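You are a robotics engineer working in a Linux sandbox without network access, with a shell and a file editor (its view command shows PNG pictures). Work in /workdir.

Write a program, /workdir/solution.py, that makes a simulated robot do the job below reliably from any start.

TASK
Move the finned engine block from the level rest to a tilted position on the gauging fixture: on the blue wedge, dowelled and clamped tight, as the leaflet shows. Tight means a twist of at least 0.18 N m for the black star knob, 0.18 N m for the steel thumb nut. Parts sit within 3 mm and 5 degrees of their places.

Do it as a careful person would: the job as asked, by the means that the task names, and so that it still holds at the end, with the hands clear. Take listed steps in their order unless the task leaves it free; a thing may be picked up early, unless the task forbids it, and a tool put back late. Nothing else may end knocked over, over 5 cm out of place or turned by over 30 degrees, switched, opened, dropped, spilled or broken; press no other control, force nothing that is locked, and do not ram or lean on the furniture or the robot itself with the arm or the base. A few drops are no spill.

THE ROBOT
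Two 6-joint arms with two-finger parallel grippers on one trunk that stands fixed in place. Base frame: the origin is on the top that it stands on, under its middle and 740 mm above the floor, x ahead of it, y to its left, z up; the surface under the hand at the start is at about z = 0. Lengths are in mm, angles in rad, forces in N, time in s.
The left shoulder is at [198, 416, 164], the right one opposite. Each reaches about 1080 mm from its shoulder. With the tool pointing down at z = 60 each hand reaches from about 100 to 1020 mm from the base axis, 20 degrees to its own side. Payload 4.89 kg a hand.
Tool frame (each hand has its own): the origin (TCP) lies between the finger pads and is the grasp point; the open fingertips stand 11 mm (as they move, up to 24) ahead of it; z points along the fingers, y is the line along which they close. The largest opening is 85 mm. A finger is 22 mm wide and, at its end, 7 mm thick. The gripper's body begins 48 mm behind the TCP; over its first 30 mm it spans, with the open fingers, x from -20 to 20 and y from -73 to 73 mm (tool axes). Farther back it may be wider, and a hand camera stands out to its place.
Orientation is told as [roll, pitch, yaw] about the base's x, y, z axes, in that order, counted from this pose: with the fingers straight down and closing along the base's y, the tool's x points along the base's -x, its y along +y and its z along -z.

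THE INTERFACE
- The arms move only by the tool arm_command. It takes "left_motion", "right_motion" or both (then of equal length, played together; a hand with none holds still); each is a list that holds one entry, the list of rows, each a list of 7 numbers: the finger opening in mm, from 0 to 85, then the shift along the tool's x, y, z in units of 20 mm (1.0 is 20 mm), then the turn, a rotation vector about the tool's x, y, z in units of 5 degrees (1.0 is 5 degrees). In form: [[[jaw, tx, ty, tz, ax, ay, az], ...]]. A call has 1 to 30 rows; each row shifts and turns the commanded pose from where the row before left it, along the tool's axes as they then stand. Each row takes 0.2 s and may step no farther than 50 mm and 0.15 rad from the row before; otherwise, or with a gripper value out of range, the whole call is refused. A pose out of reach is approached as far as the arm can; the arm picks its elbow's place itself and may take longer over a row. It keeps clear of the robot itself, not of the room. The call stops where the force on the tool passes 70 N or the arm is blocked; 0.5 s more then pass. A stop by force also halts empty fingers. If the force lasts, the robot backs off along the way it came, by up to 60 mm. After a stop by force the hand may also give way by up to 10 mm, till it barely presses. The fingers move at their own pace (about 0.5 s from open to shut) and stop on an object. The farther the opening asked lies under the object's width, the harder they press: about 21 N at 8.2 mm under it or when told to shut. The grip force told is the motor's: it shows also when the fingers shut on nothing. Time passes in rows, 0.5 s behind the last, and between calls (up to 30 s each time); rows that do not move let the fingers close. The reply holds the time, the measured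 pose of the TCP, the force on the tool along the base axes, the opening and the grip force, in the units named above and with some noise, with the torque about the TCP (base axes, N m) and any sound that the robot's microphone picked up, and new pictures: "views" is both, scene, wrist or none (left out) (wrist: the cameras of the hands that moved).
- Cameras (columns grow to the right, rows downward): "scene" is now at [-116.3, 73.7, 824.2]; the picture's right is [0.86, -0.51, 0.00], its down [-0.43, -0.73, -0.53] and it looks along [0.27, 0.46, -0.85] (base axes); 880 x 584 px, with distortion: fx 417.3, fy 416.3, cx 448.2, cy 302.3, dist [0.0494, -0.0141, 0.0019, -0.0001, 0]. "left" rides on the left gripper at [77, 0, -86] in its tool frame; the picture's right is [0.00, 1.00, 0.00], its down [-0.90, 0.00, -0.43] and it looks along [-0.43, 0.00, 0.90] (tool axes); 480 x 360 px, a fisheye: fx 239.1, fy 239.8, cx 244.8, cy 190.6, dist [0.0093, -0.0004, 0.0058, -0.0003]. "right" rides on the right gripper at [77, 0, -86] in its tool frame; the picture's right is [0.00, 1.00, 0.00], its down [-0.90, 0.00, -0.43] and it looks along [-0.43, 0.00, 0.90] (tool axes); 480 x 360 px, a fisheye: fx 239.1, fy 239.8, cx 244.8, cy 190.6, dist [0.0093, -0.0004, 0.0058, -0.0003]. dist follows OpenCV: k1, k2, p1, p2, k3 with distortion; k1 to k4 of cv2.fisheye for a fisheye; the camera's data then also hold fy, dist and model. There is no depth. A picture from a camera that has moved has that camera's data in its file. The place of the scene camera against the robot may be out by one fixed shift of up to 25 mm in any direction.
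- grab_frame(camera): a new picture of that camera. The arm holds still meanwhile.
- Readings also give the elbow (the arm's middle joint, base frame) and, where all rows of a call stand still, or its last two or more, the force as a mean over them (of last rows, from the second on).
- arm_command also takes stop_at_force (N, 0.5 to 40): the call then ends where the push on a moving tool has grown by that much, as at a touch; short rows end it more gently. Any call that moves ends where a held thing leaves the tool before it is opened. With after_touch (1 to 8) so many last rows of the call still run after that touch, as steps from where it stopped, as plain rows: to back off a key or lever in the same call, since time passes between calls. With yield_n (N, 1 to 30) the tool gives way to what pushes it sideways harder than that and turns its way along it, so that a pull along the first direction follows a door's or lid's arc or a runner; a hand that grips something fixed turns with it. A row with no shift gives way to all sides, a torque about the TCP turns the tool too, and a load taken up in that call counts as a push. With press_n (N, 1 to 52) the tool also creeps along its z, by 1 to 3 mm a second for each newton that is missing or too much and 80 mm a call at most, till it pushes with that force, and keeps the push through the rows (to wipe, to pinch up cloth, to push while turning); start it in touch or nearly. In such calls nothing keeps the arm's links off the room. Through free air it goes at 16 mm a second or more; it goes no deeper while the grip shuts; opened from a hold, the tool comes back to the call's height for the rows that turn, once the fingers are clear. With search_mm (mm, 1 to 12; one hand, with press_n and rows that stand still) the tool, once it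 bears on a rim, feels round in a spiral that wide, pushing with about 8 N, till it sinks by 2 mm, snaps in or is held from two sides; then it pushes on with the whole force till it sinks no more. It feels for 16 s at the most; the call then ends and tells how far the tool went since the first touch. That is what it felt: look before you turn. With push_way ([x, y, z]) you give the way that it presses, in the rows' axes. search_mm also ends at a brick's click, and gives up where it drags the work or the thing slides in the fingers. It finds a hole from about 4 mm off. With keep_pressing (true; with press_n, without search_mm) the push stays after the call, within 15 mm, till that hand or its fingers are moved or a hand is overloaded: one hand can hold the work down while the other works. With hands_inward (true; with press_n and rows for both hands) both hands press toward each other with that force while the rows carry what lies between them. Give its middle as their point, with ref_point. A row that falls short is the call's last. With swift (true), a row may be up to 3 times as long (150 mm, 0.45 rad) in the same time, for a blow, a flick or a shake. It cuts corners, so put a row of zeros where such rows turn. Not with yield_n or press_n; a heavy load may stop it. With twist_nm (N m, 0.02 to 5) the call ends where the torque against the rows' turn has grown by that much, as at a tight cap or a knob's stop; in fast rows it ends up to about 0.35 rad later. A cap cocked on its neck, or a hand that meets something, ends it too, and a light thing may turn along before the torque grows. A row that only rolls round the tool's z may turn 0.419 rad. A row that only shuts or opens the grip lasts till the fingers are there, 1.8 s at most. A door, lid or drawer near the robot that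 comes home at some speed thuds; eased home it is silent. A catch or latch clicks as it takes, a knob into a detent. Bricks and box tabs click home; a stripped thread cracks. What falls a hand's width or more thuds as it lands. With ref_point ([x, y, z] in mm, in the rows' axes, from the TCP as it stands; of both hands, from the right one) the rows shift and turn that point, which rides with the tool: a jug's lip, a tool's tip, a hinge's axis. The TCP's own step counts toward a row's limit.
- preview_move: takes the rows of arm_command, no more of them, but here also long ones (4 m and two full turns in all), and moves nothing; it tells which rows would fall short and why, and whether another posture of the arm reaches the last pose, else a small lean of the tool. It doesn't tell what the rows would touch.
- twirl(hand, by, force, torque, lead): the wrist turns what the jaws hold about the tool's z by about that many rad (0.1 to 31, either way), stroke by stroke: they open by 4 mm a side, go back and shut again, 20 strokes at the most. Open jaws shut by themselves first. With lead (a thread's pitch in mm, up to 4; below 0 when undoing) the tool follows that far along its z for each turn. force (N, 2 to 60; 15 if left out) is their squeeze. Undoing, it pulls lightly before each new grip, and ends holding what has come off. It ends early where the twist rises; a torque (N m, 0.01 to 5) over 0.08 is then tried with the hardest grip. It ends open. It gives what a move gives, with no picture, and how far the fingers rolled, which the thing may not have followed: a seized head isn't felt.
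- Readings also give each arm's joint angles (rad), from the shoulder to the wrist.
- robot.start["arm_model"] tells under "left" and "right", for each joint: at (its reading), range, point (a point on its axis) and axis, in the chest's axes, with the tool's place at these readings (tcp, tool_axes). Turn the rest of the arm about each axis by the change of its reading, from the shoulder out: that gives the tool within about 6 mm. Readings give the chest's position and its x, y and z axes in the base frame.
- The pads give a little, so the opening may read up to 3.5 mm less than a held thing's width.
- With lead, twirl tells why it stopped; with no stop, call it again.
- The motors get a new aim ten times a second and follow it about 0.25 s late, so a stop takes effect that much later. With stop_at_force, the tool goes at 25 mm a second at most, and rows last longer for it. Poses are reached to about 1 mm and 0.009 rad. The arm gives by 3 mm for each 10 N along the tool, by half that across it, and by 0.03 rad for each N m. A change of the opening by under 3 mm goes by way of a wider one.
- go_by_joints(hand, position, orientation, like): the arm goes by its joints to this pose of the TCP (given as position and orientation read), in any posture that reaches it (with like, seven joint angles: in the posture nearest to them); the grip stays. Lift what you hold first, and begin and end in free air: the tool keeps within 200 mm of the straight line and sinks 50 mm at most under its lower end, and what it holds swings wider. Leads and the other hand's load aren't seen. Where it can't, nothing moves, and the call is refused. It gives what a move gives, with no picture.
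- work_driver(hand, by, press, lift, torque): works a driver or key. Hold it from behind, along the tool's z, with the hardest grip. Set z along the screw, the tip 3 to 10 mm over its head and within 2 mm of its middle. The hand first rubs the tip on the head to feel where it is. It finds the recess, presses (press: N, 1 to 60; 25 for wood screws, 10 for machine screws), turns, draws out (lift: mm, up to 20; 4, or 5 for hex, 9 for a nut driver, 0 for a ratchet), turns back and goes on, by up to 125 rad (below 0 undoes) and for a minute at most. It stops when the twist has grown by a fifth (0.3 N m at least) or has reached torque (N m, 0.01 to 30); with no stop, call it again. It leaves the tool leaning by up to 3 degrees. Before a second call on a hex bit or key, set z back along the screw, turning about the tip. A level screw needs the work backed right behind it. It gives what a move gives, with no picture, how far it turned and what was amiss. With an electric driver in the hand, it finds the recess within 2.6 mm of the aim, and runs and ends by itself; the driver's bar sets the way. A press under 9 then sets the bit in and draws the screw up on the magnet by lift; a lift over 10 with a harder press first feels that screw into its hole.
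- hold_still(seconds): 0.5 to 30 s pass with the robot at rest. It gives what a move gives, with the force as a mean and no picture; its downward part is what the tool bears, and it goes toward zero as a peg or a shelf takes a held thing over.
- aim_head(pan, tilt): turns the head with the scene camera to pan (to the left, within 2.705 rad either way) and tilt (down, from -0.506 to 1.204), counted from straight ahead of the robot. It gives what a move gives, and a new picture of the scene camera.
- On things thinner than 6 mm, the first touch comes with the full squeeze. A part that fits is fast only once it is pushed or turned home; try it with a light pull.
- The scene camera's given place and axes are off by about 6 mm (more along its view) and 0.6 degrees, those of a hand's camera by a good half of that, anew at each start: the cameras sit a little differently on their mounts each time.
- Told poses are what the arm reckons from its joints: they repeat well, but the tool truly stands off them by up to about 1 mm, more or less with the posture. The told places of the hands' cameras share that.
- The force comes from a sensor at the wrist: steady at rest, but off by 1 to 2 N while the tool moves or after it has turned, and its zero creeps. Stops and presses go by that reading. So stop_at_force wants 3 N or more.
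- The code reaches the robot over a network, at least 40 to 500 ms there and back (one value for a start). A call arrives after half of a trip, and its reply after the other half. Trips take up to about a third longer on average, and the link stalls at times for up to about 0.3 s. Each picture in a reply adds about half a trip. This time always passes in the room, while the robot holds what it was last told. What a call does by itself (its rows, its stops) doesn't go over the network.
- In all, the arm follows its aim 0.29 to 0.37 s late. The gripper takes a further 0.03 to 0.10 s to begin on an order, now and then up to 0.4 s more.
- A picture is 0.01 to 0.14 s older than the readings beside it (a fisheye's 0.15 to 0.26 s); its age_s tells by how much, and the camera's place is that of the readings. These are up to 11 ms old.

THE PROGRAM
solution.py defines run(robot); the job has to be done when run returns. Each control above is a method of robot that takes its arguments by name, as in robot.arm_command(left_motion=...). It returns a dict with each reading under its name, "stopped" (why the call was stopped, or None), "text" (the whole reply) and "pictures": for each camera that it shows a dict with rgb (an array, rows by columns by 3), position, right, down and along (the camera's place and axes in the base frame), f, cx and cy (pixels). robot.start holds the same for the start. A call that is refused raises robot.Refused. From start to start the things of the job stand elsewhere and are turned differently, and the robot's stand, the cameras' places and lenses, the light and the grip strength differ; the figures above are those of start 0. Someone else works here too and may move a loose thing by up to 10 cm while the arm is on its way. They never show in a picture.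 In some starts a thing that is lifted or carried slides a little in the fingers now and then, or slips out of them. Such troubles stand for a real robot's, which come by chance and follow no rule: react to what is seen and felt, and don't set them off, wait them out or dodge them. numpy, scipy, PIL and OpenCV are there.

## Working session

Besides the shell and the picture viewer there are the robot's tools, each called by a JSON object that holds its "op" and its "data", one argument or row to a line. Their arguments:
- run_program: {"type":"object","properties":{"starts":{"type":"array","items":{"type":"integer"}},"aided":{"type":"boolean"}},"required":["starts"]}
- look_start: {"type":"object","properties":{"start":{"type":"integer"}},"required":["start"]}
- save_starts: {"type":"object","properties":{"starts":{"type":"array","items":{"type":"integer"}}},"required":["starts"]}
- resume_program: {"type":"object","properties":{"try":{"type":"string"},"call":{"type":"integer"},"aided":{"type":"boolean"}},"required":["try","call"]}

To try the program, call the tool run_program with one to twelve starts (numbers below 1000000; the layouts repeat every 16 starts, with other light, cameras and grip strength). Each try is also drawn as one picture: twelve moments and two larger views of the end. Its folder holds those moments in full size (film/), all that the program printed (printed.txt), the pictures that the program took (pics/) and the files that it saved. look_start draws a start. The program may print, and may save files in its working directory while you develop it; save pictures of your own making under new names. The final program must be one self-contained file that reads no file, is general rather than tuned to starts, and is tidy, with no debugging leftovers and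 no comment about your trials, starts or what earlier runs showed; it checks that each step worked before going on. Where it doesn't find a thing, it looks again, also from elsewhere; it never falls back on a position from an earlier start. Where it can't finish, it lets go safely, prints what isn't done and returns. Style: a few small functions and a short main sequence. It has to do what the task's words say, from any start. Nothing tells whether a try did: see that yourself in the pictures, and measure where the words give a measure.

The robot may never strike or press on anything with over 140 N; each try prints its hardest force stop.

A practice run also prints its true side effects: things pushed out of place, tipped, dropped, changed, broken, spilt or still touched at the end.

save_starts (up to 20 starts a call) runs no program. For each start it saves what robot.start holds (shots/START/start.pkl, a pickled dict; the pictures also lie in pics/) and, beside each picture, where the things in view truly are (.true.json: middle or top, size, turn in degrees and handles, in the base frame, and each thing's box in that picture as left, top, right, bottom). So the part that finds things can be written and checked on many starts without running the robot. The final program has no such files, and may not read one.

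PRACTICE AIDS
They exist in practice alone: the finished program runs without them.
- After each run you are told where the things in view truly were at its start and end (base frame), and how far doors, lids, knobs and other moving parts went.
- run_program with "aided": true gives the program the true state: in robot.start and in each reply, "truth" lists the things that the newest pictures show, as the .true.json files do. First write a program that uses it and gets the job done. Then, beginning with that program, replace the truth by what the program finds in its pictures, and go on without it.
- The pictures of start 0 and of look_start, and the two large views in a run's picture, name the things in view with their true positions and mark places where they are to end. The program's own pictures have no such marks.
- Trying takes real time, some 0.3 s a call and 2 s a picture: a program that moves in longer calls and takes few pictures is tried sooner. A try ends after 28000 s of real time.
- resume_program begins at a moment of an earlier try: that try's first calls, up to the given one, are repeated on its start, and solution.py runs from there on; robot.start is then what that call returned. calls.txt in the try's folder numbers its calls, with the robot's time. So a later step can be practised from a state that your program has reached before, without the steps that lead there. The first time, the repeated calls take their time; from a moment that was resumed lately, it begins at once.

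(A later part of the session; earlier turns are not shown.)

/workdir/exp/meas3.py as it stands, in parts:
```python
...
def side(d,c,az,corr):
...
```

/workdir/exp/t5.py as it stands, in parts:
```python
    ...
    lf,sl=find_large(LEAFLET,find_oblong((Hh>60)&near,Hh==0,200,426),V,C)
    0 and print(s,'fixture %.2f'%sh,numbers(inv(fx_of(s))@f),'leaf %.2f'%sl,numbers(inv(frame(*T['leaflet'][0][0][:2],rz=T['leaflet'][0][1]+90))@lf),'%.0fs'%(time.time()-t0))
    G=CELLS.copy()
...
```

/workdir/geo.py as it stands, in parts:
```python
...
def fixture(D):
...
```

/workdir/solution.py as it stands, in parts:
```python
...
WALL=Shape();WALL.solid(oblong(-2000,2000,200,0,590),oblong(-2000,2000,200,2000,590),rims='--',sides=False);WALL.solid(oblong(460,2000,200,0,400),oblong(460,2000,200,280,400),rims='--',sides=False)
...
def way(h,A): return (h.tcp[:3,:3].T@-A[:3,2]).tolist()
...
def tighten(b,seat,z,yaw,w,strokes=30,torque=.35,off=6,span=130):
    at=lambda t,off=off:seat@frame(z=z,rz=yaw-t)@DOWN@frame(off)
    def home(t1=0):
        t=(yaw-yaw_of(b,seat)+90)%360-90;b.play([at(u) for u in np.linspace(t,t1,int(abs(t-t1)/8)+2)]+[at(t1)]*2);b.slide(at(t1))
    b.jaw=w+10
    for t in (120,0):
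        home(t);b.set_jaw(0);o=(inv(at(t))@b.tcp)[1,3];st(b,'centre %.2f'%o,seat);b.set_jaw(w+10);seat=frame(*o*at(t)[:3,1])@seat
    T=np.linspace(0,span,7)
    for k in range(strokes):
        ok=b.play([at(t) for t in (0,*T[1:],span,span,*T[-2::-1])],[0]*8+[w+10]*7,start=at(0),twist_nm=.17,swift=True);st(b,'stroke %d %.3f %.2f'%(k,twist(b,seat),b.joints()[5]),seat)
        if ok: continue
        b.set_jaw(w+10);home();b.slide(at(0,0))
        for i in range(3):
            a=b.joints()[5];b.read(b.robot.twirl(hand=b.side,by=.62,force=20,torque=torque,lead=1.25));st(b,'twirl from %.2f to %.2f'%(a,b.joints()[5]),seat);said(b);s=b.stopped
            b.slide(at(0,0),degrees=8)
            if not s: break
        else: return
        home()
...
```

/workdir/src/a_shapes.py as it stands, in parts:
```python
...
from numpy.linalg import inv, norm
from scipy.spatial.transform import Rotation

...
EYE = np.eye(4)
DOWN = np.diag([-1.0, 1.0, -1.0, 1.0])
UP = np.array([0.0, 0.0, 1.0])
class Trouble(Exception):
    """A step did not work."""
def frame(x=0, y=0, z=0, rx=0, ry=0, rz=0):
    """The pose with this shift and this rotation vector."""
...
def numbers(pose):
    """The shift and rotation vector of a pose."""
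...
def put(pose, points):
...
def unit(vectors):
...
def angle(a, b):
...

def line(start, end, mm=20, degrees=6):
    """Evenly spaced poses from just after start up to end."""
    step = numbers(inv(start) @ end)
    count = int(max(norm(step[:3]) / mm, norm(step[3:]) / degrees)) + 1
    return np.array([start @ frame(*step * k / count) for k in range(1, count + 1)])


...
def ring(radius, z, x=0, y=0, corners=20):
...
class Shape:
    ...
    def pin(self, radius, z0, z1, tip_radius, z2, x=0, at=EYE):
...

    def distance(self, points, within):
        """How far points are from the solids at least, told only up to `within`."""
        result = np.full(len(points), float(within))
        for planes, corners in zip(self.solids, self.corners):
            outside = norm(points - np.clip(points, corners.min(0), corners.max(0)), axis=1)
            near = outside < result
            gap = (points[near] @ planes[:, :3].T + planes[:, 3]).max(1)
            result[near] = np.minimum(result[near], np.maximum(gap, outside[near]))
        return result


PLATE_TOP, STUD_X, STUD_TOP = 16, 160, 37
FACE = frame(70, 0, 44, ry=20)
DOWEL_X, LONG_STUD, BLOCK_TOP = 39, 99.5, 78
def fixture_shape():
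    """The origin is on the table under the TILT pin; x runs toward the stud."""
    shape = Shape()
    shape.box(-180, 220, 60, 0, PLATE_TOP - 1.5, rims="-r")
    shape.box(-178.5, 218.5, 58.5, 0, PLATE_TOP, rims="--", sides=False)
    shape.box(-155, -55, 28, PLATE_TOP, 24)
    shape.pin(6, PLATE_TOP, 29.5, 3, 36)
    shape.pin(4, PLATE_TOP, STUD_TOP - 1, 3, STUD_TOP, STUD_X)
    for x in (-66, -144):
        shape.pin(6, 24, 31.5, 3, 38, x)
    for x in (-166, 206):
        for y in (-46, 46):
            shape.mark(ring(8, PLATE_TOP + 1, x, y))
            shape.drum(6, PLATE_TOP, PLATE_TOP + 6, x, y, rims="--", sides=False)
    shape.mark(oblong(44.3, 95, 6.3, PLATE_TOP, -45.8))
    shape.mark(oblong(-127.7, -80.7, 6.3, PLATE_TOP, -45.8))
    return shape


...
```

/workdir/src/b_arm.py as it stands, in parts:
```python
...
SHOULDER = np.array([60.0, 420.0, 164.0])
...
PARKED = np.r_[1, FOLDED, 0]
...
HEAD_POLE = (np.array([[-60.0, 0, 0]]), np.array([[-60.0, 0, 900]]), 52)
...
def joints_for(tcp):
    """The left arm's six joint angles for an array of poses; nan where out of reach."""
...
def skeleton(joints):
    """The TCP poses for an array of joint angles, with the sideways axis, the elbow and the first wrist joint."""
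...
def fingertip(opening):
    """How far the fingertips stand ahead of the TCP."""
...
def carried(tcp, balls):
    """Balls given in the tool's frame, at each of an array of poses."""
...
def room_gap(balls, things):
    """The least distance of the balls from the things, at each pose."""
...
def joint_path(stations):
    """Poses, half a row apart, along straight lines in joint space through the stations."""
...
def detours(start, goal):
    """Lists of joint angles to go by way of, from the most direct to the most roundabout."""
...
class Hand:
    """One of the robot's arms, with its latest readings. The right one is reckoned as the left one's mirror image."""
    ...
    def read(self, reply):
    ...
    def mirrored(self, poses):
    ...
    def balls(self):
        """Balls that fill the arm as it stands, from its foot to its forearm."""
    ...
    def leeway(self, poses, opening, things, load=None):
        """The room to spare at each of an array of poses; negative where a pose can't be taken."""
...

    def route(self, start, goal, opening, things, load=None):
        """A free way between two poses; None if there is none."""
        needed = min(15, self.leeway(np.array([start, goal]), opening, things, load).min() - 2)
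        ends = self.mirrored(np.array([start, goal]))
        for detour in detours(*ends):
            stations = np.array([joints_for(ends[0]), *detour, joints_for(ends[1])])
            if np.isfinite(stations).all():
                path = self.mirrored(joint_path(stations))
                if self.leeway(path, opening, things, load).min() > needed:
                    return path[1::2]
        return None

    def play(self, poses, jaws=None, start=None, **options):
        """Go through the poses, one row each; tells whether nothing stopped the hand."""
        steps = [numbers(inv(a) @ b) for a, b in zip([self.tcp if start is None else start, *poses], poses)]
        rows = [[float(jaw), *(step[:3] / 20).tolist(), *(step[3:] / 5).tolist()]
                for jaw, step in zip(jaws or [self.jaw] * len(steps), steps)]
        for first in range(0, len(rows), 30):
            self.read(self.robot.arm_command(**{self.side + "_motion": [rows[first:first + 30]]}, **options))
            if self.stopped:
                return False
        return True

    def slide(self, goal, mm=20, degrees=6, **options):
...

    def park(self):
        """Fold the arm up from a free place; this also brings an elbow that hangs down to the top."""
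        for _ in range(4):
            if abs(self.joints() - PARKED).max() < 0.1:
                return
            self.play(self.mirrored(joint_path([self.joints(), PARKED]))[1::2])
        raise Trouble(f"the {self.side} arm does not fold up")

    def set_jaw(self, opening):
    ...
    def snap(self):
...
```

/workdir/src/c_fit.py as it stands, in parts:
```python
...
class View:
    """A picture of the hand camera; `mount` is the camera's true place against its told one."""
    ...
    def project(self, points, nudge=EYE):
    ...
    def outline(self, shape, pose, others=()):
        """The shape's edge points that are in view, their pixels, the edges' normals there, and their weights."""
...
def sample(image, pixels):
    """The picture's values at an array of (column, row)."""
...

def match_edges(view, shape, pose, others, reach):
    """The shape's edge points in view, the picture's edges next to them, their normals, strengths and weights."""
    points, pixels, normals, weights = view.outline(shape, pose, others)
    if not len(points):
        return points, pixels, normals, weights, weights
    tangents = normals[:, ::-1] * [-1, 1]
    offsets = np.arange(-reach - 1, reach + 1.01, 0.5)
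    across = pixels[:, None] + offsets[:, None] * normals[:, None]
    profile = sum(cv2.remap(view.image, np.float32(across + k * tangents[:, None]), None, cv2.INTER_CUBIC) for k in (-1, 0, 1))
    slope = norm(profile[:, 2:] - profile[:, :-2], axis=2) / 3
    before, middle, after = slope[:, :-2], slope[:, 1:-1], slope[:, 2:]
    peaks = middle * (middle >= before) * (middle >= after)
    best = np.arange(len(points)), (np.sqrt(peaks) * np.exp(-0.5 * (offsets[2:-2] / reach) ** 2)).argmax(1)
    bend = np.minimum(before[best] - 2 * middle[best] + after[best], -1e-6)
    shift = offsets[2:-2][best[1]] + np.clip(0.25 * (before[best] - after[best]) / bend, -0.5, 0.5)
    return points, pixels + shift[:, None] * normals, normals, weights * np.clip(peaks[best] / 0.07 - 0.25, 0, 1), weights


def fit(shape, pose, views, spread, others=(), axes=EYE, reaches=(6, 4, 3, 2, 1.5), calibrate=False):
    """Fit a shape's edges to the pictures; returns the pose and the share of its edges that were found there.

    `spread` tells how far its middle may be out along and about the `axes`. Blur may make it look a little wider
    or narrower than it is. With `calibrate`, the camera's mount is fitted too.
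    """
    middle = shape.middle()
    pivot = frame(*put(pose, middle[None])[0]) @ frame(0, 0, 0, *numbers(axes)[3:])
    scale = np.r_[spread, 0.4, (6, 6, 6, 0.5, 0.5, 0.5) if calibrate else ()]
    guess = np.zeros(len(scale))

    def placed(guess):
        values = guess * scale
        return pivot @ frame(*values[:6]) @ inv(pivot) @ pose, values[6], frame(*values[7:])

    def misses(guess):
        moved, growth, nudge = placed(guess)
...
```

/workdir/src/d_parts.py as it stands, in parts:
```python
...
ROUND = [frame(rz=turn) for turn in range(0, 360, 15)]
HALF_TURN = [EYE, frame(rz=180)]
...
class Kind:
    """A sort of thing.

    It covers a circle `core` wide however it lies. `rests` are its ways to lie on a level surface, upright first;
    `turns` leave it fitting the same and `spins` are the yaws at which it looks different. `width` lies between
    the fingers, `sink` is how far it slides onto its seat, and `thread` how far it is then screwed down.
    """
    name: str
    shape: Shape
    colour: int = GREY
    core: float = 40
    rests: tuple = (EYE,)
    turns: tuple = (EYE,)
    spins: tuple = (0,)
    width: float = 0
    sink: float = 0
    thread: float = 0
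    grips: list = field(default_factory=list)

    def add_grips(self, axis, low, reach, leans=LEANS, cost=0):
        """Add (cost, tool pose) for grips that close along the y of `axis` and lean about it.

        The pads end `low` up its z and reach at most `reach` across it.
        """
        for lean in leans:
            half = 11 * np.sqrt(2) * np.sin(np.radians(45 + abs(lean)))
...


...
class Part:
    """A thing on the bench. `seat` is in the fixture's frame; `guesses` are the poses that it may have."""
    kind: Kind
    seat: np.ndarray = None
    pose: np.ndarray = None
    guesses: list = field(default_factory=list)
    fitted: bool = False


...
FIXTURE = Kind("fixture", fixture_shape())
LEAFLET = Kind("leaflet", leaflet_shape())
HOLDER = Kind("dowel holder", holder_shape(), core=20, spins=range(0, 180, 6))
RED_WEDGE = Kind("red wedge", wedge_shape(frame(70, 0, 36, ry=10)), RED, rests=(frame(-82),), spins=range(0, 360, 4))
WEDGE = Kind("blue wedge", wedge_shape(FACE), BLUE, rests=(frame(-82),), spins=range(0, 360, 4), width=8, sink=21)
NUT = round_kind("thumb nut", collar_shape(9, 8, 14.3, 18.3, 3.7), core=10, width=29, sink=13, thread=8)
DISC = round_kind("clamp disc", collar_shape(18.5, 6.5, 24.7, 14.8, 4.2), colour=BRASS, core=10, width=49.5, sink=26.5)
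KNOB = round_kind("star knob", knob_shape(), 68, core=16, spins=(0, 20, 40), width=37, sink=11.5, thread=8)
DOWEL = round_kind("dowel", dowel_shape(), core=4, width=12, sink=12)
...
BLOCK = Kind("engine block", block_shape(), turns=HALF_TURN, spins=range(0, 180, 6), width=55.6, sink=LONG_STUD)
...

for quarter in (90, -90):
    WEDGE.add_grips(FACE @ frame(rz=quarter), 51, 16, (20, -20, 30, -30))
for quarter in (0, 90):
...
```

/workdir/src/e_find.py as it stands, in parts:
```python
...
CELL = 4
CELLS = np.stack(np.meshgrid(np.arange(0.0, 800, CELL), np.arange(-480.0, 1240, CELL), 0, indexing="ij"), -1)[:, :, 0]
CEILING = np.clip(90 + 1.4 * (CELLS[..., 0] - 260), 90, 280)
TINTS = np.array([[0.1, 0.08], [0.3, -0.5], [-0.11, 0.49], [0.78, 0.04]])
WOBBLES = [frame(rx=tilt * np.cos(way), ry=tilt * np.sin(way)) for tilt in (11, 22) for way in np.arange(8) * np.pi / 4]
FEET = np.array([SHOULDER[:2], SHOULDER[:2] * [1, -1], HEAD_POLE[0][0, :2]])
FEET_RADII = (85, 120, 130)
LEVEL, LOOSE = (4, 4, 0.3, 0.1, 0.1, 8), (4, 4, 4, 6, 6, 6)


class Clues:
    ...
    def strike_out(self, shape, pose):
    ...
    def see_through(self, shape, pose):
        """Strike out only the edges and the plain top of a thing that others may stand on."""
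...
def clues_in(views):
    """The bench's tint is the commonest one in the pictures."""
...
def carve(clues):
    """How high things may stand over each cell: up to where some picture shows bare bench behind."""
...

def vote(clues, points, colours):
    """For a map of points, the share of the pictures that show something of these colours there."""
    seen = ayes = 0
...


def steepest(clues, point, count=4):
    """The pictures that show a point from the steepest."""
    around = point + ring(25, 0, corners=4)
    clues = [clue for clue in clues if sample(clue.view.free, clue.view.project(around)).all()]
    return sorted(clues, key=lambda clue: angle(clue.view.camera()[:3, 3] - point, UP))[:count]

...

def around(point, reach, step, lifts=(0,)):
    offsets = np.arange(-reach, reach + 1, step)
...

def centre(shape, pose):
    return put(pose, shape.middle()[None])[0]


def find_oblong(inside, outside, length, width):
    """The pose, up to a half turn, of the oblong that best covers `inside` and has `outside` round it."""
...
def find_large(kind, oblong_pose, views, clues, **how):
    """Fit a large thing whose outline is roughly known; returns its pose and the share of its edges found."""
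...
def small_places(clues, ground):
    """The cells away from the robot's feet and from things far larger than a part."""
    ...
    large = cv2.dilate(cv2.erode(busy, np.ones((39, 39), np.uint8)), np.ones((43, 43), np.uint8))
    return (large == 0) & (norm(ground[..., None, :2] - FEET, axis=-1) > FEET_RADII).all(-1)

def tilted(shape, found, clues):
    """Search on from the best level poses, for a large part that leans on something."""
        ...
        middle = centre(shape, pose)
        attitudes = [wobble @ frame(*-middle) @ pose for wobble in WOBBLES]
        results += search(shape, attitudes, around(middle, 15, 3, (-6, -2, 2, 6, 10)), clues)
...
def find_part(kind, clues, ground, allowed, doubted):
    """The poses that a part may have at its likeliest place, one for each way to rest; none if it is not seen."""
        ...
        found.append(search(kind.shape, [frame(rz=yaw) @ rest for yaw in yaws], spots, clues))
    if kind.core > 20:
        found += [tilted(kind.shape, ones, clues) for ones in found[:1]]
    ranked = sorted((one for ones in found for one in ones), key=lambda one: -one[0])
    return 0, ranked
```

```bash
cd /workdir; grep -h -A1 "^search" runs/01[0-2]_start2/log.txt | cut -c1-420 | head -12; python3 - <<'E'
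p='/workdir/src/a_shapes.py';s=open(p).read()
s=s.replace("from scipy.spatial.transform","from scipy.ndimage import distance_transform_edt, map_coordinates\nfrom scipy.spatial.transform")
s=s.replace('''    def distance(self, points, within):
        """How far''','''    def balls(self, pose):
        points = put(pose, self.edges[::4, :3])
        return np.c_[points, np.ones(len(points))]

    def distance(self, points, within):
        """How far''')
s=s.replace('''def line(start''','''def shifted(pose, shift):
    return frame(*shift) @ pose


def line(start''')
open(p,'w').write(s)

p='/workdir/src/b_arm.py';s=open(p).read()
a=s.index('    def route(');b=s.index('    def play(')
s=s[:a]+'''    def route(self, goal, things, load=None):
        """A way to the pose that keeps well clear, else one no tighter than its ends; None if there is none."""
        ends, ways = np.array([self.tcp, goal]), []
        given = self.leeway(ends, self.opening, things, load) - 2
        first, last = joints_for(self.mirrored(ends))
        for detour in detours(*self.mirrored(ends)):
            stations = np.array([first, *detour, last])
            if np.isfinite(stations).all():
                path = self.mirrored(joint_path(stations))
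                room = self.leeway(path, self.opening, things, load)
                wanted = (given + 0.15 * norm(path[:, None, :3, 3] - ends[:, :3, 3], axis=2)).min(1).clip(-6, 15)
                if (room > wanted).all():
                    return path[1::2]
                if room.min() > max(given.min(), -6):
                    ways.append(((wanted - room).max(), path[1::2]))
        return min(ways, key=lambda way: way[0])[1] if ways else None

'''+s[b:]
s=s.replace('''    def park(self):''','''    def press(self, up, force, **options):
        """Push against `up` for a moment."""
        self.play([self.tcp] * 3, press_n=force, push_way=(-up @ self.tcp[:3, :3]).tolist(), **options)

    def twist(self, seat):
        """The torque (N m) that the tool meets about the seat's z."""
        lever = (self.tcp - seat)[:3, 3] / 1000
        return (self.reply[self.side + "_moment"] + np.cross(lever, self.reply[self.side + "_ft_force"])) @ seat[:3, 2]

    def holds(self):
        return self.jaw == 0 and self.opening > 3

    def fold(self):''')
open(p,'w').write(s)

p='/workdir/src/c_fit.py';s=open(p).read()
s=s.replace("others=(), axes=EYE, reaches","others=(), pivot=None, reaches").replace('''    `spread` tells how far its middle may be out along and about the `axes`. Blur may make it look a little wider
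    or narrower than it is. With `calibrate`, the camera's mount is fitted too.''','''    `spread` tells how far it may be out along and about the axes of `pivot` (the base's, at its middle). Blur may
    make it look a little wider or narrower than it is. With `calibrate`, the camera's mount is fitted too.''')
s=s.replace("    pivot = frame(*put(pose, middle[None])[0]) @ frame(0, 0, 0, *numbers(axes)[3:])\n","    pivot = frame(*centre(shape, pose)) if pivot is None else pivot\n")
s=s.replace("def match_edges(","def centre(shape, pose):\n    return put(pose, shape.middle()[None])[0]\n\n\ndef match_edges(")
open(p,'w').write(s)

p='/workdir/src/d_parts.py';s=open(p).read()
s=s.replace('''    """A thing on the bench. `seat` is in the fixture's frame; `guesses` are the poses that it may have."""
    kind: Kind
    seat: np.ndarray = None
    pose: np.ndarray = None
''','''    """A thing, with its pose in the base frame and, while it is `held`, in the tool's; `seat` is in the fixture's."""
    kind: Kind
    seat: np.ndarray = None
    pose: np.ndarray = None
    held: np.ndarray = None
''')
s=s.replace('''    def add_grips(''','''    def measure(self, pose, views, spread, others, **how):
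        """Fit the shape near a pose; a round part keeps the pose's turn about its own axis."""
        if len(self.turns) <= 2:
            return fit(self.shape, pose, views, spread, others, **how)
        found, share = max((fit(self.shape, pose @ frame(rz=spin), views, spread, others, **how) for spin in self.spins),
                           key=lambda one: one[1])
        change = inv(pose) @ found
        return pose @ frame(*change[:3, 3], *unit(np.cross(UP, change[:3, 2])) * angle(UP, change[:3, 2])), share

    def settle(self, guesses, views, others):
        """The pose that best fits the pictures, and its share; one that keeps a guess's slope is preferred."""
        level = [self.measure(guess, views, (4, 4, 0.7, 0.1, 0.1, 8), others) for guess in guesses]
        loose = [self.measure(pose, views, (4, 4, 4, 6, 6, 6), others) for pose, _ in level]
        return max(level + [(pose, share - 0.1) for pose, share in loose], key=lambda one: one[1])

    def add_grips(''')
open(p,'w').write(s)

p='/workdir/src/e_find.py';s=open(p).read()
s=s.replace('''def centre(shape, pose):
    return put(pose, shape.middle()[None])[0]


''','')
s=s.replace('''FEET = np.array([SHOULDER[:2], SHOULDER[:2] * [1, -1], HEAD_POLE[0][0, :2]])
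FEET_RADII = (85, 120, 130)
LEVEL, LOOSE = (4, 4, 0.3, 0.1, 0.1, 8), (4, 4, 4, 6, 6, 6)
''','''FEET = np.array([SHOULDER[:2], SHOULDER[:2] * [1, -1], HEAD_POLE[0][0, :2]])
FROM_FEET = (norm(CELLS[..., None, :2] - FEET, axis=-1) - (85, 120, 130)).min(-1)
''')
s=s.replace("(norm(ground[..., None, :2] - FEET, axis=-1) > FEET_RADII).all(-1)","(FROM_FEET > 0)")
s=s.replace('''WOBBLES = [frame(rx=tilt * np.cos(way), ry=tilt * np.sin(way)) for tilt in (11, 22) for way in np.arange(8) * np.pi / 4]
''','')
s=s.replace("for wobble in WOBBLES]","for wobble in tilts(11) + tilts(22)]")
s=s.replace('''def around(point''','''def tilts(degrees):
    return [frame(rx=degrees * np.cos(way), ry=degrees * np.sin(way)) for way in np.arange(8) * np.pi / 4]


def around(point''')
s=s.replace('''    around = point + ring(25, 0, corners=4)
    clues = [clue for clue in clues if sample(clue.view.free, clue.view.project(around)).all()]''','''    clues = [clue for clue in clues if sample(clue.view.free, clue.view.project(point + ring(25, 0, corners=4))).all()]''')
a=s.index("    if kind.core > 20:\n")
s=s[:a]+'''    if kind.core > 20:
        found.append(tilted(kind.shape, found[0], clues))
    places = [(score, centre(kind.shape, pose)) for ones in found for score, pose in ones]
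    places = [(score - 0.12 * sum(norm(middle - point) < 25 for point in doubted), middle) for score, middle in places]
    score, middle = max(places, key=lambda one: one[0], default=(0, None))
    if score < 0.2:
        return []
    return [pose for ones in found for pose in [pose for _, pose in ones if norm(centre(kind.shape, pose) - middle) < 25][:1]]


class Relief:
    """Things of unknown shape, given by how high they stand over each cell."""

    solids = ()

    def __init__(self, heights):
        coarse = cv2.dilate(np.where((heights > 0) & (FROM_FEET > 20), heights, -1.0), np.ones((3, 3)))[::2, ::2]
        self.gaps = distance_transform_edt(coarse[..., None] < np.arange(0, 400, 2 * CELL), sampling=2 * CELL)

    def distance(self, points, within):
        return map_coordinates(self.gaps, (points - CELLS[0, 0]).T / (2 * CELL), order=1, mode="nearest").clip(0, within)


def footprints(things, margin):
    """Which cells lie under the things or within the margin of that."""
    mask = np.zeros(CEILING.shape, np.uint8)
    for shape, pose in things:
        corners = (put(pose, np.vstack(shape.corners)) - CELLS[0, 0]) / CELL
        cv2.fillConvexPoly(mask, cv2.convexHull(corners[:, 1::-1].round().astype(np.int32)), 1)
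    return cv2.distanceTransform(1 - mask, cv2.DIST_L2, 5) * CELL <= margin


'''
open(p,'w').write(s)
E
cat > src/f_bench.py <<'E'
# ---------------------------------------------------------------- what is known of the bench

LOOKOUTS = [(190, 930), (400, 950), (450, 720), (260, 740), (380, 500), (380, 300), (280, 120), (430, 0), (320, -200)]


class Bench:
    """The two hands, the job's parts in the leaflet's order, and what else stands about."""

    def __init__(self, robot):
        self.left, self.right = Hand(robot, "left"), Hand(robot, "right")
        self.left.other, self.right.other = self.right, self.left
        wedge = frame(z=PLATE_TOP)
        face = wedge @ FACE
        self.job = [Part(WEDGE, wedge), Part(NUT, wedge @ frame(STUD_X, 0, 8)),
                    Part(DOWEL, face @ frame(-DOWEL_X, 0, -12)), Part(DOWEL, face @ frame(DOWEL_X, 0, -12)),
                    Part(BLOCK, face), Part(DISC, face @ frame(z=73)), Part(KNOB, face @ frame(z=88))]
        self.fixture, self.leaflet = Part(FIXTURE, fitted=True), Part(LEAFLET, fitted=True)
        self.parts = [self.fixture, self.leaflet, Part(RED_WEDGE), Part(HOLDER), *self.job]
        self.relief, self.doubted, self.surveys = Relief(CEILING), [], 0

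    def things(self, *without):
        known = [(part.kind.shape, part.pose) for part in self.parts if part.pose is not None and part not in without]
        return [(self.relief, EYE), *known]

    def seat(self, part):
        return self.fixture.pose @ part.seat

    def travel(self, hand, goal, load=None):
        path = hand.route(goal, self.things(), load)
        log("  travel", hand.side, None if path is None else len(path), numbers(goal @ DOWN))  #D
        if path is None:
            raise Trouble(f"the {hand.side} hand finds no free way")
        if not hand.play([*path, path[-1]]) or norm((hand.tcp - goal)[:3, 3]) > 6:
            raise Trouble(f"the {hand.side} hand was stopped on its way: {hand.stopped}")

    def park(self, hand):
        self.travel(hand, hand.mirrored(skeleton(PARKED[None])[0][0]))

    def view(self):
        hand = self.left
        return View(hand.snap(), hand.tcp, hand.opening, np.vstack([hand.balls(), self.right.balls()]))

    def look(self, point, distance, yaws):
        """Pictures of a point, one from about each yaw that can be reached."""
        hand, views = self.left, []
        slants = [(0, EYE)] + [(degrees / 4, tilt) for degrees in (12, 24, 36) for tilt in tilts(degrees)]
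        for yaw in yaws:
            costs, poses = zip(*[(cost + abs(turn) / 10 + back / 10, frame(*point) @ tilt @ frame(z=distance + back, rz=yaw + turn) @ DOWN)
                                 for cost, tilt in slants for turn in (0, -20, 20, -45, 45) for back in (0, 60)])
            room = np.minimum(*(hand.leeway(np.array(poses), opening, self.things()) for opening in (hand.opening, 85)))
            for best in np.argsort(costs - np.minimum(room, 15))[:6]:
                if room[best] > 6 and hand.route(poses[best], self.things()) is not None:
                    self.travel(hand, poses[best])
                    if hand.jaw < 85:
                        hand.set_jaw(85)
                    views.append(self.view())
                    break
        if not views:
            raise Trouble("the hand finds no place to look from")
        return views

    def sweep(self):
        """Pictures of the whole bench from above, from other places each time."""
        hand, views, change = self.left, [], (0, 1, -1)[self.surveys % 3]
        self.surveys += 1
        for x, y in LOOKOUTS[::1 if hand.tcp[1, 3] > 400 else -1]:
            pose = frame(x + 20 * abs(change), y + 50 * change, 310, ry=25 if x < 330 else 10) @ frame(rz=25 * change) @ DOWN
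            if hand.leeway(pose[None], 85, self.things())[0] > 3 and hand.route(pose, self.things()) is not None:
                self.travel(hand, pose)
                if hand.jaw < 85:
                    hand.set_jaw(85)
                views.append(self.view())
        if not views:
            raise Trouble("the hand finds no place to look from")
        return views

    def find_fixture(self, views):
        """Find the fixture, and by its known shape the camera's true place on the hand."""
        View.mount, clues = EYE, clues_in(views)
        heights = carve(clues)
        pose, share = find_large(FIXTURE, find_oblong(heights > 0, heights == 0, 406, 126), views, clues, calibrate=True)
        if share > 0.45:
            self.relief = Relief(walled(carve(clues)))
            views = views + self.look(put(pose, np.array([[60, 0, PLATE_TOP]]))[0], 130, (-135, -45, 45, 135))
            pose, share = fit(FIXTURE.shape, pose, views, (5, 5, 0.5, 0.1, 0.1, 1), reaches=(12, 8, 6, 4, 3, 2, 1.5, 1.5), calibrate=True)
        log("fixture %.2f" % share, numbers(pose), "mount", numbers(View.mount), len(views))  #D
        if share < 0.5:
            raise Trouble("the fixture is not found")
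        self.fixture.pose = pose

    def take_stock(self, views):
        """Find the things that are not yet fitted, the plainest first."""
        clues, ground = clues_in(views), CELLS.copy()
        heights = walled(carve(clues))
        tall = (heights > 60) & (norm(CELLS - self.fixture.pose[:3, 3], axis=2) < 480) & (heights < WALL)
        pose, share = find_large(LEAFLET, find_oblong(tall, heights == 0, 200, 426), views, clues)
        self.leaflet.pose = pose if share > 0.5 else None
        for level in (PLATE_TOP, PAD_TOP):
            points = put(inv(self.fixture.pose), CELLS.reshape(-1, 3) + (level - 2) * UP)
            ground[FIXTURE.shape.distance(points, 1).reshape(heights.shape) == 0, 2] = level
        loose = sorted((part for part in self.parts if not part.fitted), key=lambda part: PLAINEST.index(part.kind))
        for part in loose:
            part.pose = None
        for clue in clues:
            clue.see_through(FIXTURE.shape, self.fixture.pose)
            for thing in self.things(self.fixture)[1:]:
                clue.strike_out(*thing)
        allowed = small_places(clues, ground) & (heights < WALL)
        for part in loose:
            part.guesses = find_part(part.kind, clues, ground, allowed, self.doubted)
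            if part.guesses:
                near = [clue.view for clue in steepest(clues, part.guesses[0][:3, 3])]
                part.pose, share = part.kind.settle(part.guesses, near, self.things())
                log("  found", part.kind.name, "%.2f" % share, len(part.guesses), told(part.kind, part.pose))  #D
                for clue in clues:
                    clue.strike_out(part.kind.shape, part.pose)
        heights[footprints(self.things()[1:], 32) & (heights < WALL)] = 0
        self.relief = Relief(cv2.morphologyEx(heights, cv2.MORPH_OPEN, np.ones((3, 3))))

    def survey(self):
        views = self.sweep()
        if self.fixture.pose is None:
            self.find_fixture(views)
        self.take_stock(views)

    def inspect(self, part):
        """Measure a part from two sides, where it was last seen or else at its seat."""
        kind = part.kind
        guesses = part.guesses + [part.pose] if part.pose is not None else [self.seat(part) @ frame(z=z) for z in {0, kind.thread}]
        point = centre(kind.shape, guesses[-1])
        views = self.look(point, 130 if kind.core > 20 else 80, (-50, 50))
        pose, share = kind.settle(guesses, views, self.things(part))
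        log("inspect", kind.name, "%.2f" % share, told(kind, pose), "seat", numbers(inv(self.seat(part)) @ pose), now(self.left))  #D
        show("inspect", views, kind, pose)  #D
        if share < 0.35:
            self.doubted.append(point)
            raise Trouble(f"the {kind.name} is not where it was expected")
        part.pose, part.guesses = pose, []


E
python3 - <<'E'
p='/workdir/src/e_find.py';s=open(p).read()
s=s.replace('''def vote(clues''','''def walled(heights):
    """Add a wall along the far end of the bare bench."""
    end = CELLS[(heights == 0).sum(1) > 60, 0, 0].max(initial=600)
    return np.where(CELLS[..., 0] > end - 40, WALL, heights)


def vote(clues''').replace("TINTS = np.array","WALL = 400\nTINTS = np.array").replace("np.arange(0, 400, 2 * CELL)","np.arange(0, WALL, 2 * CELL)")
open(p,'w').write(s)
p='/workdir/src/a_shapes.py';s=open(p).read()
s=s.replace("PLATE_TOP, STUD_X, STUD_TOP = 16, 160, 37","PLATE_TOP, PAD_TOP, STUD_X, STUD_TOP = 16, 24, 160, 37").replace("28, PLATE_TOP, 24)","28, PLATE_TOP, PAD_TOP)").replace("shape.pin(6, 24, 31.5","shape.pin(6, PAD_TOP, 31.5")
open(p,'w').write(s)
p='/workdir/src/d_parts.py';s=open(p).read()
s=s.replace("\nfor quarter in (90, -90):","PLAINEST = [WEDGE, RED_WEDGE, DISC, BLOCK, HOLDER, NUT, KNOB, DOWEL]\n\nfor quarter in (90, -90):")
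open(p,'w').write(s)
E
cat > src/g_skills.py <<'E'
# ---------------------------------------------------------------- taking and leaving parts

SPREAD, BACK_OFF, HOVER = 16, 50, 15


@dataclass
class Place:
    """Poses in which a part may be left, and how far it is slid into them against `up`."""
    poses: np.ndarray
    up: np.ndarray
    sink: float
    is_seat: bool = False


def seat_for(bench, part):
    seat = bench.seat(part)
    return Place(seat @ np.array(part.kind.turns), seat[:3, 2], part.kind.sink, True)


def rests_for(bench, part):
    """Roomy places on the bare bench: for the part standing upright, then for it lying on its side."""
    points, things = CELLS[50::10, ::10].reshape(-1, 3), bench.things(part)
    gaps = np.min([shape.distance(put(inv(pose), points + 8 * UP), 120) for shape, pose in things], 0)
    merits = np.minimum(gaps, FROM_FEET[50::10, ::10].ravel() - 50) - 0.08 * norm(points - bench.fixture.pose[:3, 3], axis=1)
    places = []
    for rest, turns in zip(part.kind.rests, ([EYE], HALF_TURN)):
        poses = np.array([frame(*point) @ yaw @ rest @ turn
                          for point in points[np.argsort(-merits)[:3]] for yaw in ROUND[::2] for turn in turns])
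        places.append(Place(poses[room_gap(carried(poses, part.kind.shape.balls(EYE)), things) > 20], UP, 20))
    return places


def roominess(hand, kind, tools, things, lift):
    """How good each of an array of tool poses is to take or leave a part in; -inf where there is no room."""
    poses, wide = tools.reshape(-1, 4, 4), kind.width + SPREAD
    scores = -0.3 * abs(np.nan_to_num(joints_for(poses)[:, 5]))
    for moved, opening in ((poses, kind.width), (poses, wide), (poses @ frame(z=-BACK_OFF), wide), (shifted(poses, lift), kind.width)):
        left = np.isfinite(scores)
        room = hand.leeway(moved[left], opening, things)
        scores[left] += np.where(room > 1, np.minimum(room, 12) / 4, -np.inf)
    return scores.reshape(tools.shape[:-2])


def way_out(bench, part):
    """How a part is lifted clear: along its seat's axis if it is on that, else straight up."""
    seat = bench.seat(part)
    offset = (inv(seat) @ part.pose)[:3]
    on_axis = norm(offset[:2, 3]) < 8 and abs(offset[2, 2]) > 0.95
    return seat[:3, 2] * max(part.kind.sink + HOVER - offset[2, 3], 20) if on_axis else 50 * UP


def choose_grip(bench, part, places):
    """A grip by which the part can be taken, and left at the first place that allows it; and the part's turn for it."""
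    kind, things = part.kind, bench.things(part)
    costs, grips = map(np.array, zip(*kind.grips))
    turned = part.pose @ np.array(kind.turns)
    taking = roominess(bench.left, kind, turned[:, None] @ grips, things, way_out(bench, part)) - costs
    usable = np.isfinite(taking).any(0)
    for place in places:
        leaving = roominess(bench.left, kind, place.poses[:, None] @ grips[usable], things, place.up * (place.sink + HOVER))
        scores = taking[:, usable] + leaving.max(0, initial=-np.inf)
        if np.isfinite(scores).any():
            turn, grip = np.unravel_index(scores.argmax(), scores.shape)
            log("grip", kind.name, "seat" if place.is_seat else "rest", "%.1f take %.1f cost %.1f" % (scores.max(), taking[:, usable][turn, grip], costs[usable][grip]), usable.sum())  #D
            return grips[usable][grip], turned[turn]
    raise Trouble(f"there is no room to take the {kind.name}")


def take(bench, part, grip, pose):
    """Look once more from just before the part, close the fingers on it and lift it."""
    hand, kind, lift = bench.left, part.kind, way_out(bench, part)
    hand.set_jaw(kind.width + SPREAD)
    bench.travel(hand, pose @ grip @ frame(z=-BACK_OFF))
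    view, before = bench.view(), pose  #D
    pose, share = kind.measure(pose, [view], (2, 2, 0.2, 0.1, 0.1, 1), bench.things(part))
    log("take", kind.name, "%.2f" % share, numbers(inv(before) @ pose), now(hand))  #D
    show("take", [view], kind, pose)  #D
    if share < 0.3:
        raise Trouble(f"the {kind.name} has been moved")
    tool = pose @ grip
    if not (hand.slide(tool, stop_at_force=10) and hand.slide(tool)):
        raise Trouble(f"the hand met something on its way to the {kind.name}")
    hand.set_jaw(0)
    log("  shut", numbers(inv(tool) @ hand.tcp), now(hand))  #D
    if abs(hand.opening - kind.width) > 5:
        hand.set_jaw(kind.width + SPREAD)
        raise Trouble(f"the fingers missed the {kind.name}")
    part.pose, part.held = None, inv(grip @ frame(*numbers(inv(tool) @ hand.tcp) * [1, 0, 1, 0, 1, 0]))
    if not hand.slide(shifted(hand.tcp, lift), 8):
        raise Trouble(f"the {kind.name} did not come along: {hand.stopped}")


def check_hold(bench, part, view):
    """Measure how the part lies in the fingers, where it may have sunk or swung; tells whether it was seen there."""
    hand, kind = bench.left, part.kind
    if not hand.holds():
        raise Trouble(f"the {kind.name} has slipped out of the fingers")
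    x, _, z = -UP @ hand.tcp[:3, :3]
    pads = hand.tcp @ frame(z=fingertip(kind.width) - 11, ry=np.degrees(np.arctan2(x, z)))
    results = []
    for sunk, swung in ((0, 0), (5, 0), (10, 0), (0, 12), (0, -12), (5, 12), (5, -12)):
        guess = pads @ frame(z=sunk, ry=swung) @ inv(pads) @ hand.tcp @ part.held
        pose, share = kind.measure(guess, [view], (0.6, 0.3, 3, 1, 5, 4), bench.things(), pivot=pads)
        results.append((share - 0.12 * bool(sunk or swung), pose))
    share, pose = max(results, key=lambda one: one[0])
    log("  hold", np.array([one[0] for one in results]), numbers(inv(pads) @ pose @ inv(hand.tcp @ part.held) @ pads), now(hand))  #D
    show("hold", [view], kind, pose)  #D
    if share > 0.3:
        part.held = inv(hand.tcp) @ pose
    return share > 0.3


def choose_goal(bench, part, places):
    """The first place that the part can be left at as it is held, and a roomy pose there that needs little turning."""
    hand = bench.left
    for place in places:
        tools = place.poses @ inv(part.held)
        scores = roominess(hand, part.kind, tools, bench.things(), place.up * (place.sink + HOVER))
        scores += [2 * is_near(hand.tcp, shifted(tool, place.up * (place.sink + HOVER))) for tool in tools]
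        if np.isfinite(scores).any():
            return place, place.poses[scores.argmax()]
    raise Trouble(f"there is no room to leave the {part.kind.name}")


def is_near(pose, other):
    step = numbers(inv(pose) @ other)
    return norm(step[:3]) < 10 and norm(step[3:]) < 5


def lower(hand, part, place, goal):
    """Slide the held part down into its place, feeling for the hole if need be; tells whether it got there."""
    tool, thread = goal @ inv(part.held), part.kind.thread * place.is_seat

    def height():
        return (hand.tcp - tool)[:3, 3] @ place.up - thread

    for _ in range(2):
        hand.slide(shifted(tool, place.up * (place.sink + 4)), stop_at_force=8)
    log("  over", numbers(inv(goal) @ hand.tcp @ part.held), now(hand))  #D
    hand.slide(shifted(tool, place.up * (thread - (4 if place.is_seat else 15))), 4, stop_at_force=5)
    log("  touch %.1f" % height(), numbers(inv(goal) @ hand.tcp @ part.held), now(hand))  #D
    if place.is_seat and hand.holds():
        hand.press(place.up, 6)
        log("  press %.1f" % height(), numbers(inv(goal) @ hand.tcp @ part.held), now(hand))  #D
        if height() > 1.5:
            hand.press(place.up, 10, search_mm=4)
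            log("  search %.1f" % height(), numbers(inv(goal) @ hand.tcp @ part.held), now(hand), said(hand))  #D
    return hand.holds() and (abs(height()) < 2.5 or not place.is_seat)


def leave(bench, part, places):
    """Carry the held part to the first of the places that will take it, and let go of it there."""
    hand, kind, misses = bench.left, part.kind, 0
    for _ in range(12):
        view = bench.view()
        sure = check_hold(bench, part, view) and misses < 3
        place, goal = choose_goal(bench, part, [place for place in places if sure or not place.is_seat])
        hover = shifted(goal @ inv(part.held), place.up * (place.sink + HOVER))
        if not is_near(hand.tcp, hover):
            bench.travel(hand, hover, kind.shape.balls(part.held))
            continue
        if place.is_seat:
            others = [*bench.things(bench.fixture), (kind.shape, hand.tcp @ part.held)]
            seen, share = fit(FIXTURE.shape, bench.fixture.pose, [view], (0.7, 0.7, 0.3, 0.03, 0.03, 0.1), others, frame(*goal[:3, 3]), (3, 2, 1.5))
            log("  local %.2f" % share, numbers(inv(goal) @ seen @ inv(bench.fixture.pose) @ goal))  #D
            goal = seen @ inv(bench.fixture.pose) @ goal
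        if lower(hand, part, place, goal):
            part.pose, part.held = hand.tcp @ part.held, None
            part.guesses = [goal @ frame(z=kind.thread * place.is_seat)]
            hand.set_jaw(kind.width + SPREAD - 4)
            hand.slide(hand.tcp @ frame(z=-BACK_OFF))
            return
        misses += 1
        hand.slide(hover, 8)
    raise Trouble(f"the {kind.name} could not be put down")


def move(bench, part, places):
    take(bench, part, *choose_grip(bench, part, places))
    leave(bench, part, places)


def let_go(bench):
    """Set down what is held, open the fingers and draw back."""
    for part in bench.job:
        if part.held is not None and bench.left.holds():
            try:
                return leave(bench, part, rests_for(bench, part))
            except Trouble:
                if bench.left.holds():
                    bench.left.slide(shifted(bench.left.tcp, -bench.left.tcp[2, 3] * UP), 10, stop_at_force=5)
        part.held = None
    for hand in (bench.left, bench.right):
        if hand.jaw == 0:
            hand.set_jaw(hand.opening + SPREAD - 4)
        backs = np.array([hand.tcp @ frame(z=-BACK_OFF), shifted(hand.tcp, BACK_OFF * UP)])
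        room = hand.leeway(backs, hand.opening, bench.things())
        if hand.tcp[2, 3] < 250 and room.max() > 0:
            hand.slide(backs[np.argmax(room > 0)], stop_at_force=15)


# ---------------------------------------------------------------- tightening

FINGER_ROOM = 11


class Turner:
    """A hand set along a stud, with the run of yaws over which it has room to turn the part on it clockwise."""

    def __init__(self, hand, kind, seat, things):
        self.hand, self.wide, self.base = hand, kind.width + FINGER_ROOM, seat @ frame(z=kind.finger_height + fingertip(kind.width))
        choices, turns = [], np.arange(0, 720, 5)
        for self.offset in (0, 6):
            self.first = 0
            poses = np.array([self.at(turn) for turn in turns])
            free = np.min([hand.leeway(poses, opening, things) for opening in (kind.width, self.wide)], 0) > 1
            entry = np.min([hand.leeway(poses @ frame(z=-back), self.wide, things) for back in (15, 30, BACK_OFF)], 0)
            for start in range(72):
                count = int(np.cumprod(free[start:start + 35]).sum())
                if count and entry[start:start + count].max() > 1:
                    way_in = entry[start:start + count].argmax()
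                    roll = abs(joints_for(hand.mirrored(poses[start + count // 2]))[5])
                    choices.append((5 * count - self.offset - roll, self.offset, turns[start], 5 * (count - 1), 5 * way_in))
        _, self.offset, self.first, self.span, self.entry = max(choices, default=(0, 0, 0, 0, 0))

    def at(self, turn, down=0):
        return self.base @ frame(z=-down, rz=-self.first - turn) @ DOWN @ frame(self.offset)

    def open_and_roll(self, turn):
        self.hand.set_jaw(self.wide)
        now = (numbers(inv(self.at(0)) @ self.hand.tcp)[5] + 90) % 360 - 90
        self.hand.play([self.at(step) for step in np.linspace(now, turn, int(abs(turn - now) / 8) + 2)])
        self.hand.slide(self.at(turn))

    def centre(self):
        """Shutting on the part draws the hand toward its middle."""
        for turn in (min(self.span, 90), 0):
            self.open_and_roll(turn)
            self.hand.set_jaw(0)
            aim = self.at(turn)
            log("  centre %.2f" % (inv(aim) @ self.hand.tcp)[1, 3], now(self.hand))  #D
            if not self.hand.holds():
                raise Trouble("the fingers shut on nothing at the stud")
            self.base = shifted(self.base, aim[:3, 1] * (inv(aim) @ self.hand.tcp)[1, 3])
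        self.open_and_roll(0)

    def stroke(self):
        """Shut, turn, open and roll back in one call; tells whether the part turned freely."""
        turns = np.linspace(0, self.span, int(self.span / 23) + 2)
        forth = [self.at(turn, turn / 200) for turn in (*turns, self.span)]
        back = [self.at(turn) for turn in turns[::-1]]
        jaws = [0] * len(forth) + [self.wide] * len(back)
        free = self.hand.play(forth + back, jaws, self.at(0), twist_nm=0.17, swift=True)
        log("  stroke %.2f" % self.hand.twist(self.base), numbers(inv(self.at(0)) @ self.hand.tcp), now(self.hand))  #D
        return free

    def proof(self):
        """Turn on in small steps, till the twist is ample or the fingers have slipped past a corner; the most twist met."""
        self.open_and_roll(0)
        idle, most = self.hand.twist(self.base), 0
        self.hand.set_jaw(0)
        twists = []  #D
        for turn in range(0, 36, 3):
            self.hand.play([self.at(turn + 3)], start=self.at(turn))
            most = max(most, self.hand.twist(self.base) - idle)
            twists.append(self.hand.twist(self.base))  #D
            if most > 0.33:
                break
        log("  proof %.2f" % idle, np.array(twists), now(self.hand))  #D
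        self.open_and_roll(0)
        return most


def tighten(bench, part):
    """Screw the part down and prove its twist; tells whether it is tight."""
    kind, seat = part.kind, bench.seat(part)
    turner = Turner(bench.left, kind, seat, bench.things(part))
    if turner.span < 100:
        bench.park(bench.left)
        turner = max(turner, Turner(bench.right, kind, seat, bench.things(part)), key=lambda one: one.span)
    hand, tight = turner.hand, False
    log("tighten", kind.name, hand.side, turner.offset, turner.first, turner.span, turner.entry)  #D
    if turner.span < 40:
        raise Trouble(f"there is no room to turn the {kind.name}")
    hand.set_jaw(turner.wide)
    bench.travel(hand, turner.at(turner.entry, -BACK_OFF))
    if not hand.slide(turner.at(turner.entry), stop_at_force=10):
        raise Trouble(f"the hand met something on its way to the {kind.name}")
    turner.centre()
    for _ in range(int(12 * 360 / turner.span)):
        if not turner.stroke():
            twist = turner.proof()
            tight = twist > 0.33 or (twist > 0.21 and turner.proof() > 0.21)
            if tight:
                break
    turner.open_and_roll(turner.entry)
    hand.slide(turner.at(turner.entry, -BACK_OFF))
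    part.guesses = [seat @ frame(z=z) for z in (0, kind.thread / 2)]
    if hand is bench.right:
        bench.park(hand)
    return tight


E
cat > src/h_main.py <<'E'
# ---------------------------------------------------------------- the job

def height_over_seat(bench, part):
    """How high the part stands over its seat; infinite if it is not square over it."""
    for turn in part.kind.turns:
        offset = numbers(inv(bench.seat(part)) @ part.pose @ turn)
        if norm(offset[:2]) < 3 and norm(offset[3:5]) < 6 and abs(offset[5]) < 8:
            return abs(offset[2])
    return np.inf


def clear_the_way(bench, keep):
    """Set aside the other loose parts that lie on or beside the wedge's place."""
    to_wedge = inv(bench.seat(bench.job[0]))
    for part in bench.job:
        if part is not keep and not part.fitted and part.pose is not None:
            if WEDGE.shape.distance(put(to_wedge @ part.pose, part.kind.shape.edges[:, :3]), 99).min() < 45:
                bench.inspect(part)
                move(bench, part, rests_for(bench, part))


def install(bench, part):
    """Bring a part onto its seat, and tighten it if it is threaded, till the pictures show it there."""
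    kind, tight, lost = part.kind, not part.kind.thread, False
    for _ in range(14):
        try:
            if lost:
                let_go(bench)
                bench.survey()
                lost = False
            clear_the_way(bench, part)
            bench.inspect(part)
            height = height_over_seat(bench, part)
            if height < 3 and tight:
                part.fitted = True
                return
            if kind.thread and height < kind.thread + 3:
                tight = tighten(bench, part)
            else:
                move(bench, part, [seat_for(bench, part), *rests_for(bench, part)])
        except Trouble as trouble:
            print(f"Looking again, as {trouble}.")
            log("TROUBLE", trouble, now(bench.left))  #D
            lost = True
    raise Trouble(f"the {kind.name} would not go into its place")


def get_ready(bench):
    """Fold the arms up, and look over the bench till all the parts are found."""
    for hand in (bench.right, bench.left):
        hand.fold()
    for _ in range(3):
        try:
            bench.survey()
            if all(part.pose is not None for part in bench.job):
                return
        except Trouble as trouble:
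            print(f"Looking again, as {trouble}.")
    if bench.fixture.pose is None:
        raise Trouble("the fixture is not found")


def run(robot):
    bench = Bench(robot)
    watch(robot, bench)  #D
    try:
        get_ready(bench)
        for part in bench.job:
            install(bench, part)
            log("FITTED", part.kind.name, now(bench.left))  #D
        bench.park(bench.left)
        print("The block is set up on the blue wedge, dowelled and clamped tight.")
    except (Trouble, robot.Refused) as trouble:
        print(f"Stopped, as {trouble}. Not done:", ", ".join(part.kind.name for part in bench.job if not part.fitted) or "parking")
        let_go(bench)
E
python3 - <<'E'
p='/workdir/src/d_parts.py';s=open(p).read()
s=s.replace("    thread: float = 0\n","    thread: float = 0\n    finger_height: float = 0\n").replace("sink=13, thread=8)","sink=13, thread=8, finger_height=4)").replace("sink=11.5, thread=8)","sink=11.5, thread=8, finger_height=13)")
s=s.replace('''and `thread` how far it is then screwed down.
''','''and `thread` how far it is then screwed down,
    with the fingertips `finger_height` over the seat.
''')
open(p,'w').write(s)
E
cat > exp/debug.py <<'E'


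import time
T0 = time.time()
np.set_printoptions(suppress=True, precision=2, linewidth=220)
LOG = open('log.txt', 'w')
CALLS = [0]
SHOWN = []
def log(*a): print(*a, file=LOG, flush=True)
def told(kind, pose): return np.r_[centre(kind.shape, pose), np.degrees(np.arctan2(pose[1, 0], pose[0, 0])), angle(pose[:3, 2], UP)].round(1)
def now(h):
    r = h.reply; s = h.side
    return 'c%d t%.0f r%.0f F%s jaw %.1f %s %s' % (CALLS[0], r['t'], time.time() - T0, np.array(r[s + '_ft_force']).round(1), h.opening, (h.stopped or '')[:90], r.get('sound') or '')
def said(h): return ' '.join(l for l in h.reply['text'].splitlines() if not l.startswith(('left_', 'right_', 'chest', 'head', 't:')))[:300]
def show(tag, views, kind, pose):
    for v in views:
        im = cv2.resize(v.picture['rgb'], None, fx=2, fy=2, interpolation=cv2.INTER_CUBIC)
        for q in v.outline(kind.shape, pose)[1]: cv2.circle(im, tuple((2 * q + .5).round().astype(int)), 0, (255, 0, 255), -1)
        SHOWN.append(1)
        cv2.imwrite('v%03d_%s_%s.jpg' % (len(SHOWN), tag, kind.name.split()[-1]), im[:, :, ::-1], [cv2.IMWRITE_JPEG_QUALITY, 88])
def watch(robot, bench):
    class Counted:
        def __getattr__(self, name):
            f = getattr(robot, name)
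            if name in ('start', 'Refused'): return f
            def g(**k):
                r = f(**k); CALLS[0] += 1
                if r.get('sound'): log('    SOUND', r['sound'], 'c%d' % CALLS[0])
                return r
            return g
    bench.left.robot = bench.right.robot = Counted()
E
cat > build.sh <<'E'
#!/bin/bash
# build.sh            -> development build (logs, overlays)
# build.sh final      -> clean build;   build.sh extra.py -> development build + extra
cd /workdir
if [ "$1" = final ]; then cat src/*.py | grep -v '  #D$' > solution.py; else cat src/*.py exp/debug.py "$@" > solution.py; fi
python3 -m py_compile solution.py; wc -l solution.py
E
python3 - <<'E'
p='/workdir/src/g_skills.py';s=open(p).read()
s=s.replace("    view, before = bench.view(), pose  #D\n","    view = bench.view()\n    before = pose  #D\n")
s=s.replace('''        now = (numbers(inv(self.at(0)) @ self.hand.tcp)[5] + 90) % 360 - 90
        self.hand.play([self.at(step) for step in np.linspace(now, turn, int(abs(turn - now) / 8) + 2)])''','''        start = (numbers(inv(self.at(0)) @ self.hand.tcp)[5] + 90) % 360 - 90
        self.hand.play([self.at(step) for step in np.linspace(start, turn, int(abs(turn - start) / 8) + 2)])''')
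open(p,'w').write(s)
E
./build.sh
```

```text
1465 solution.py
```

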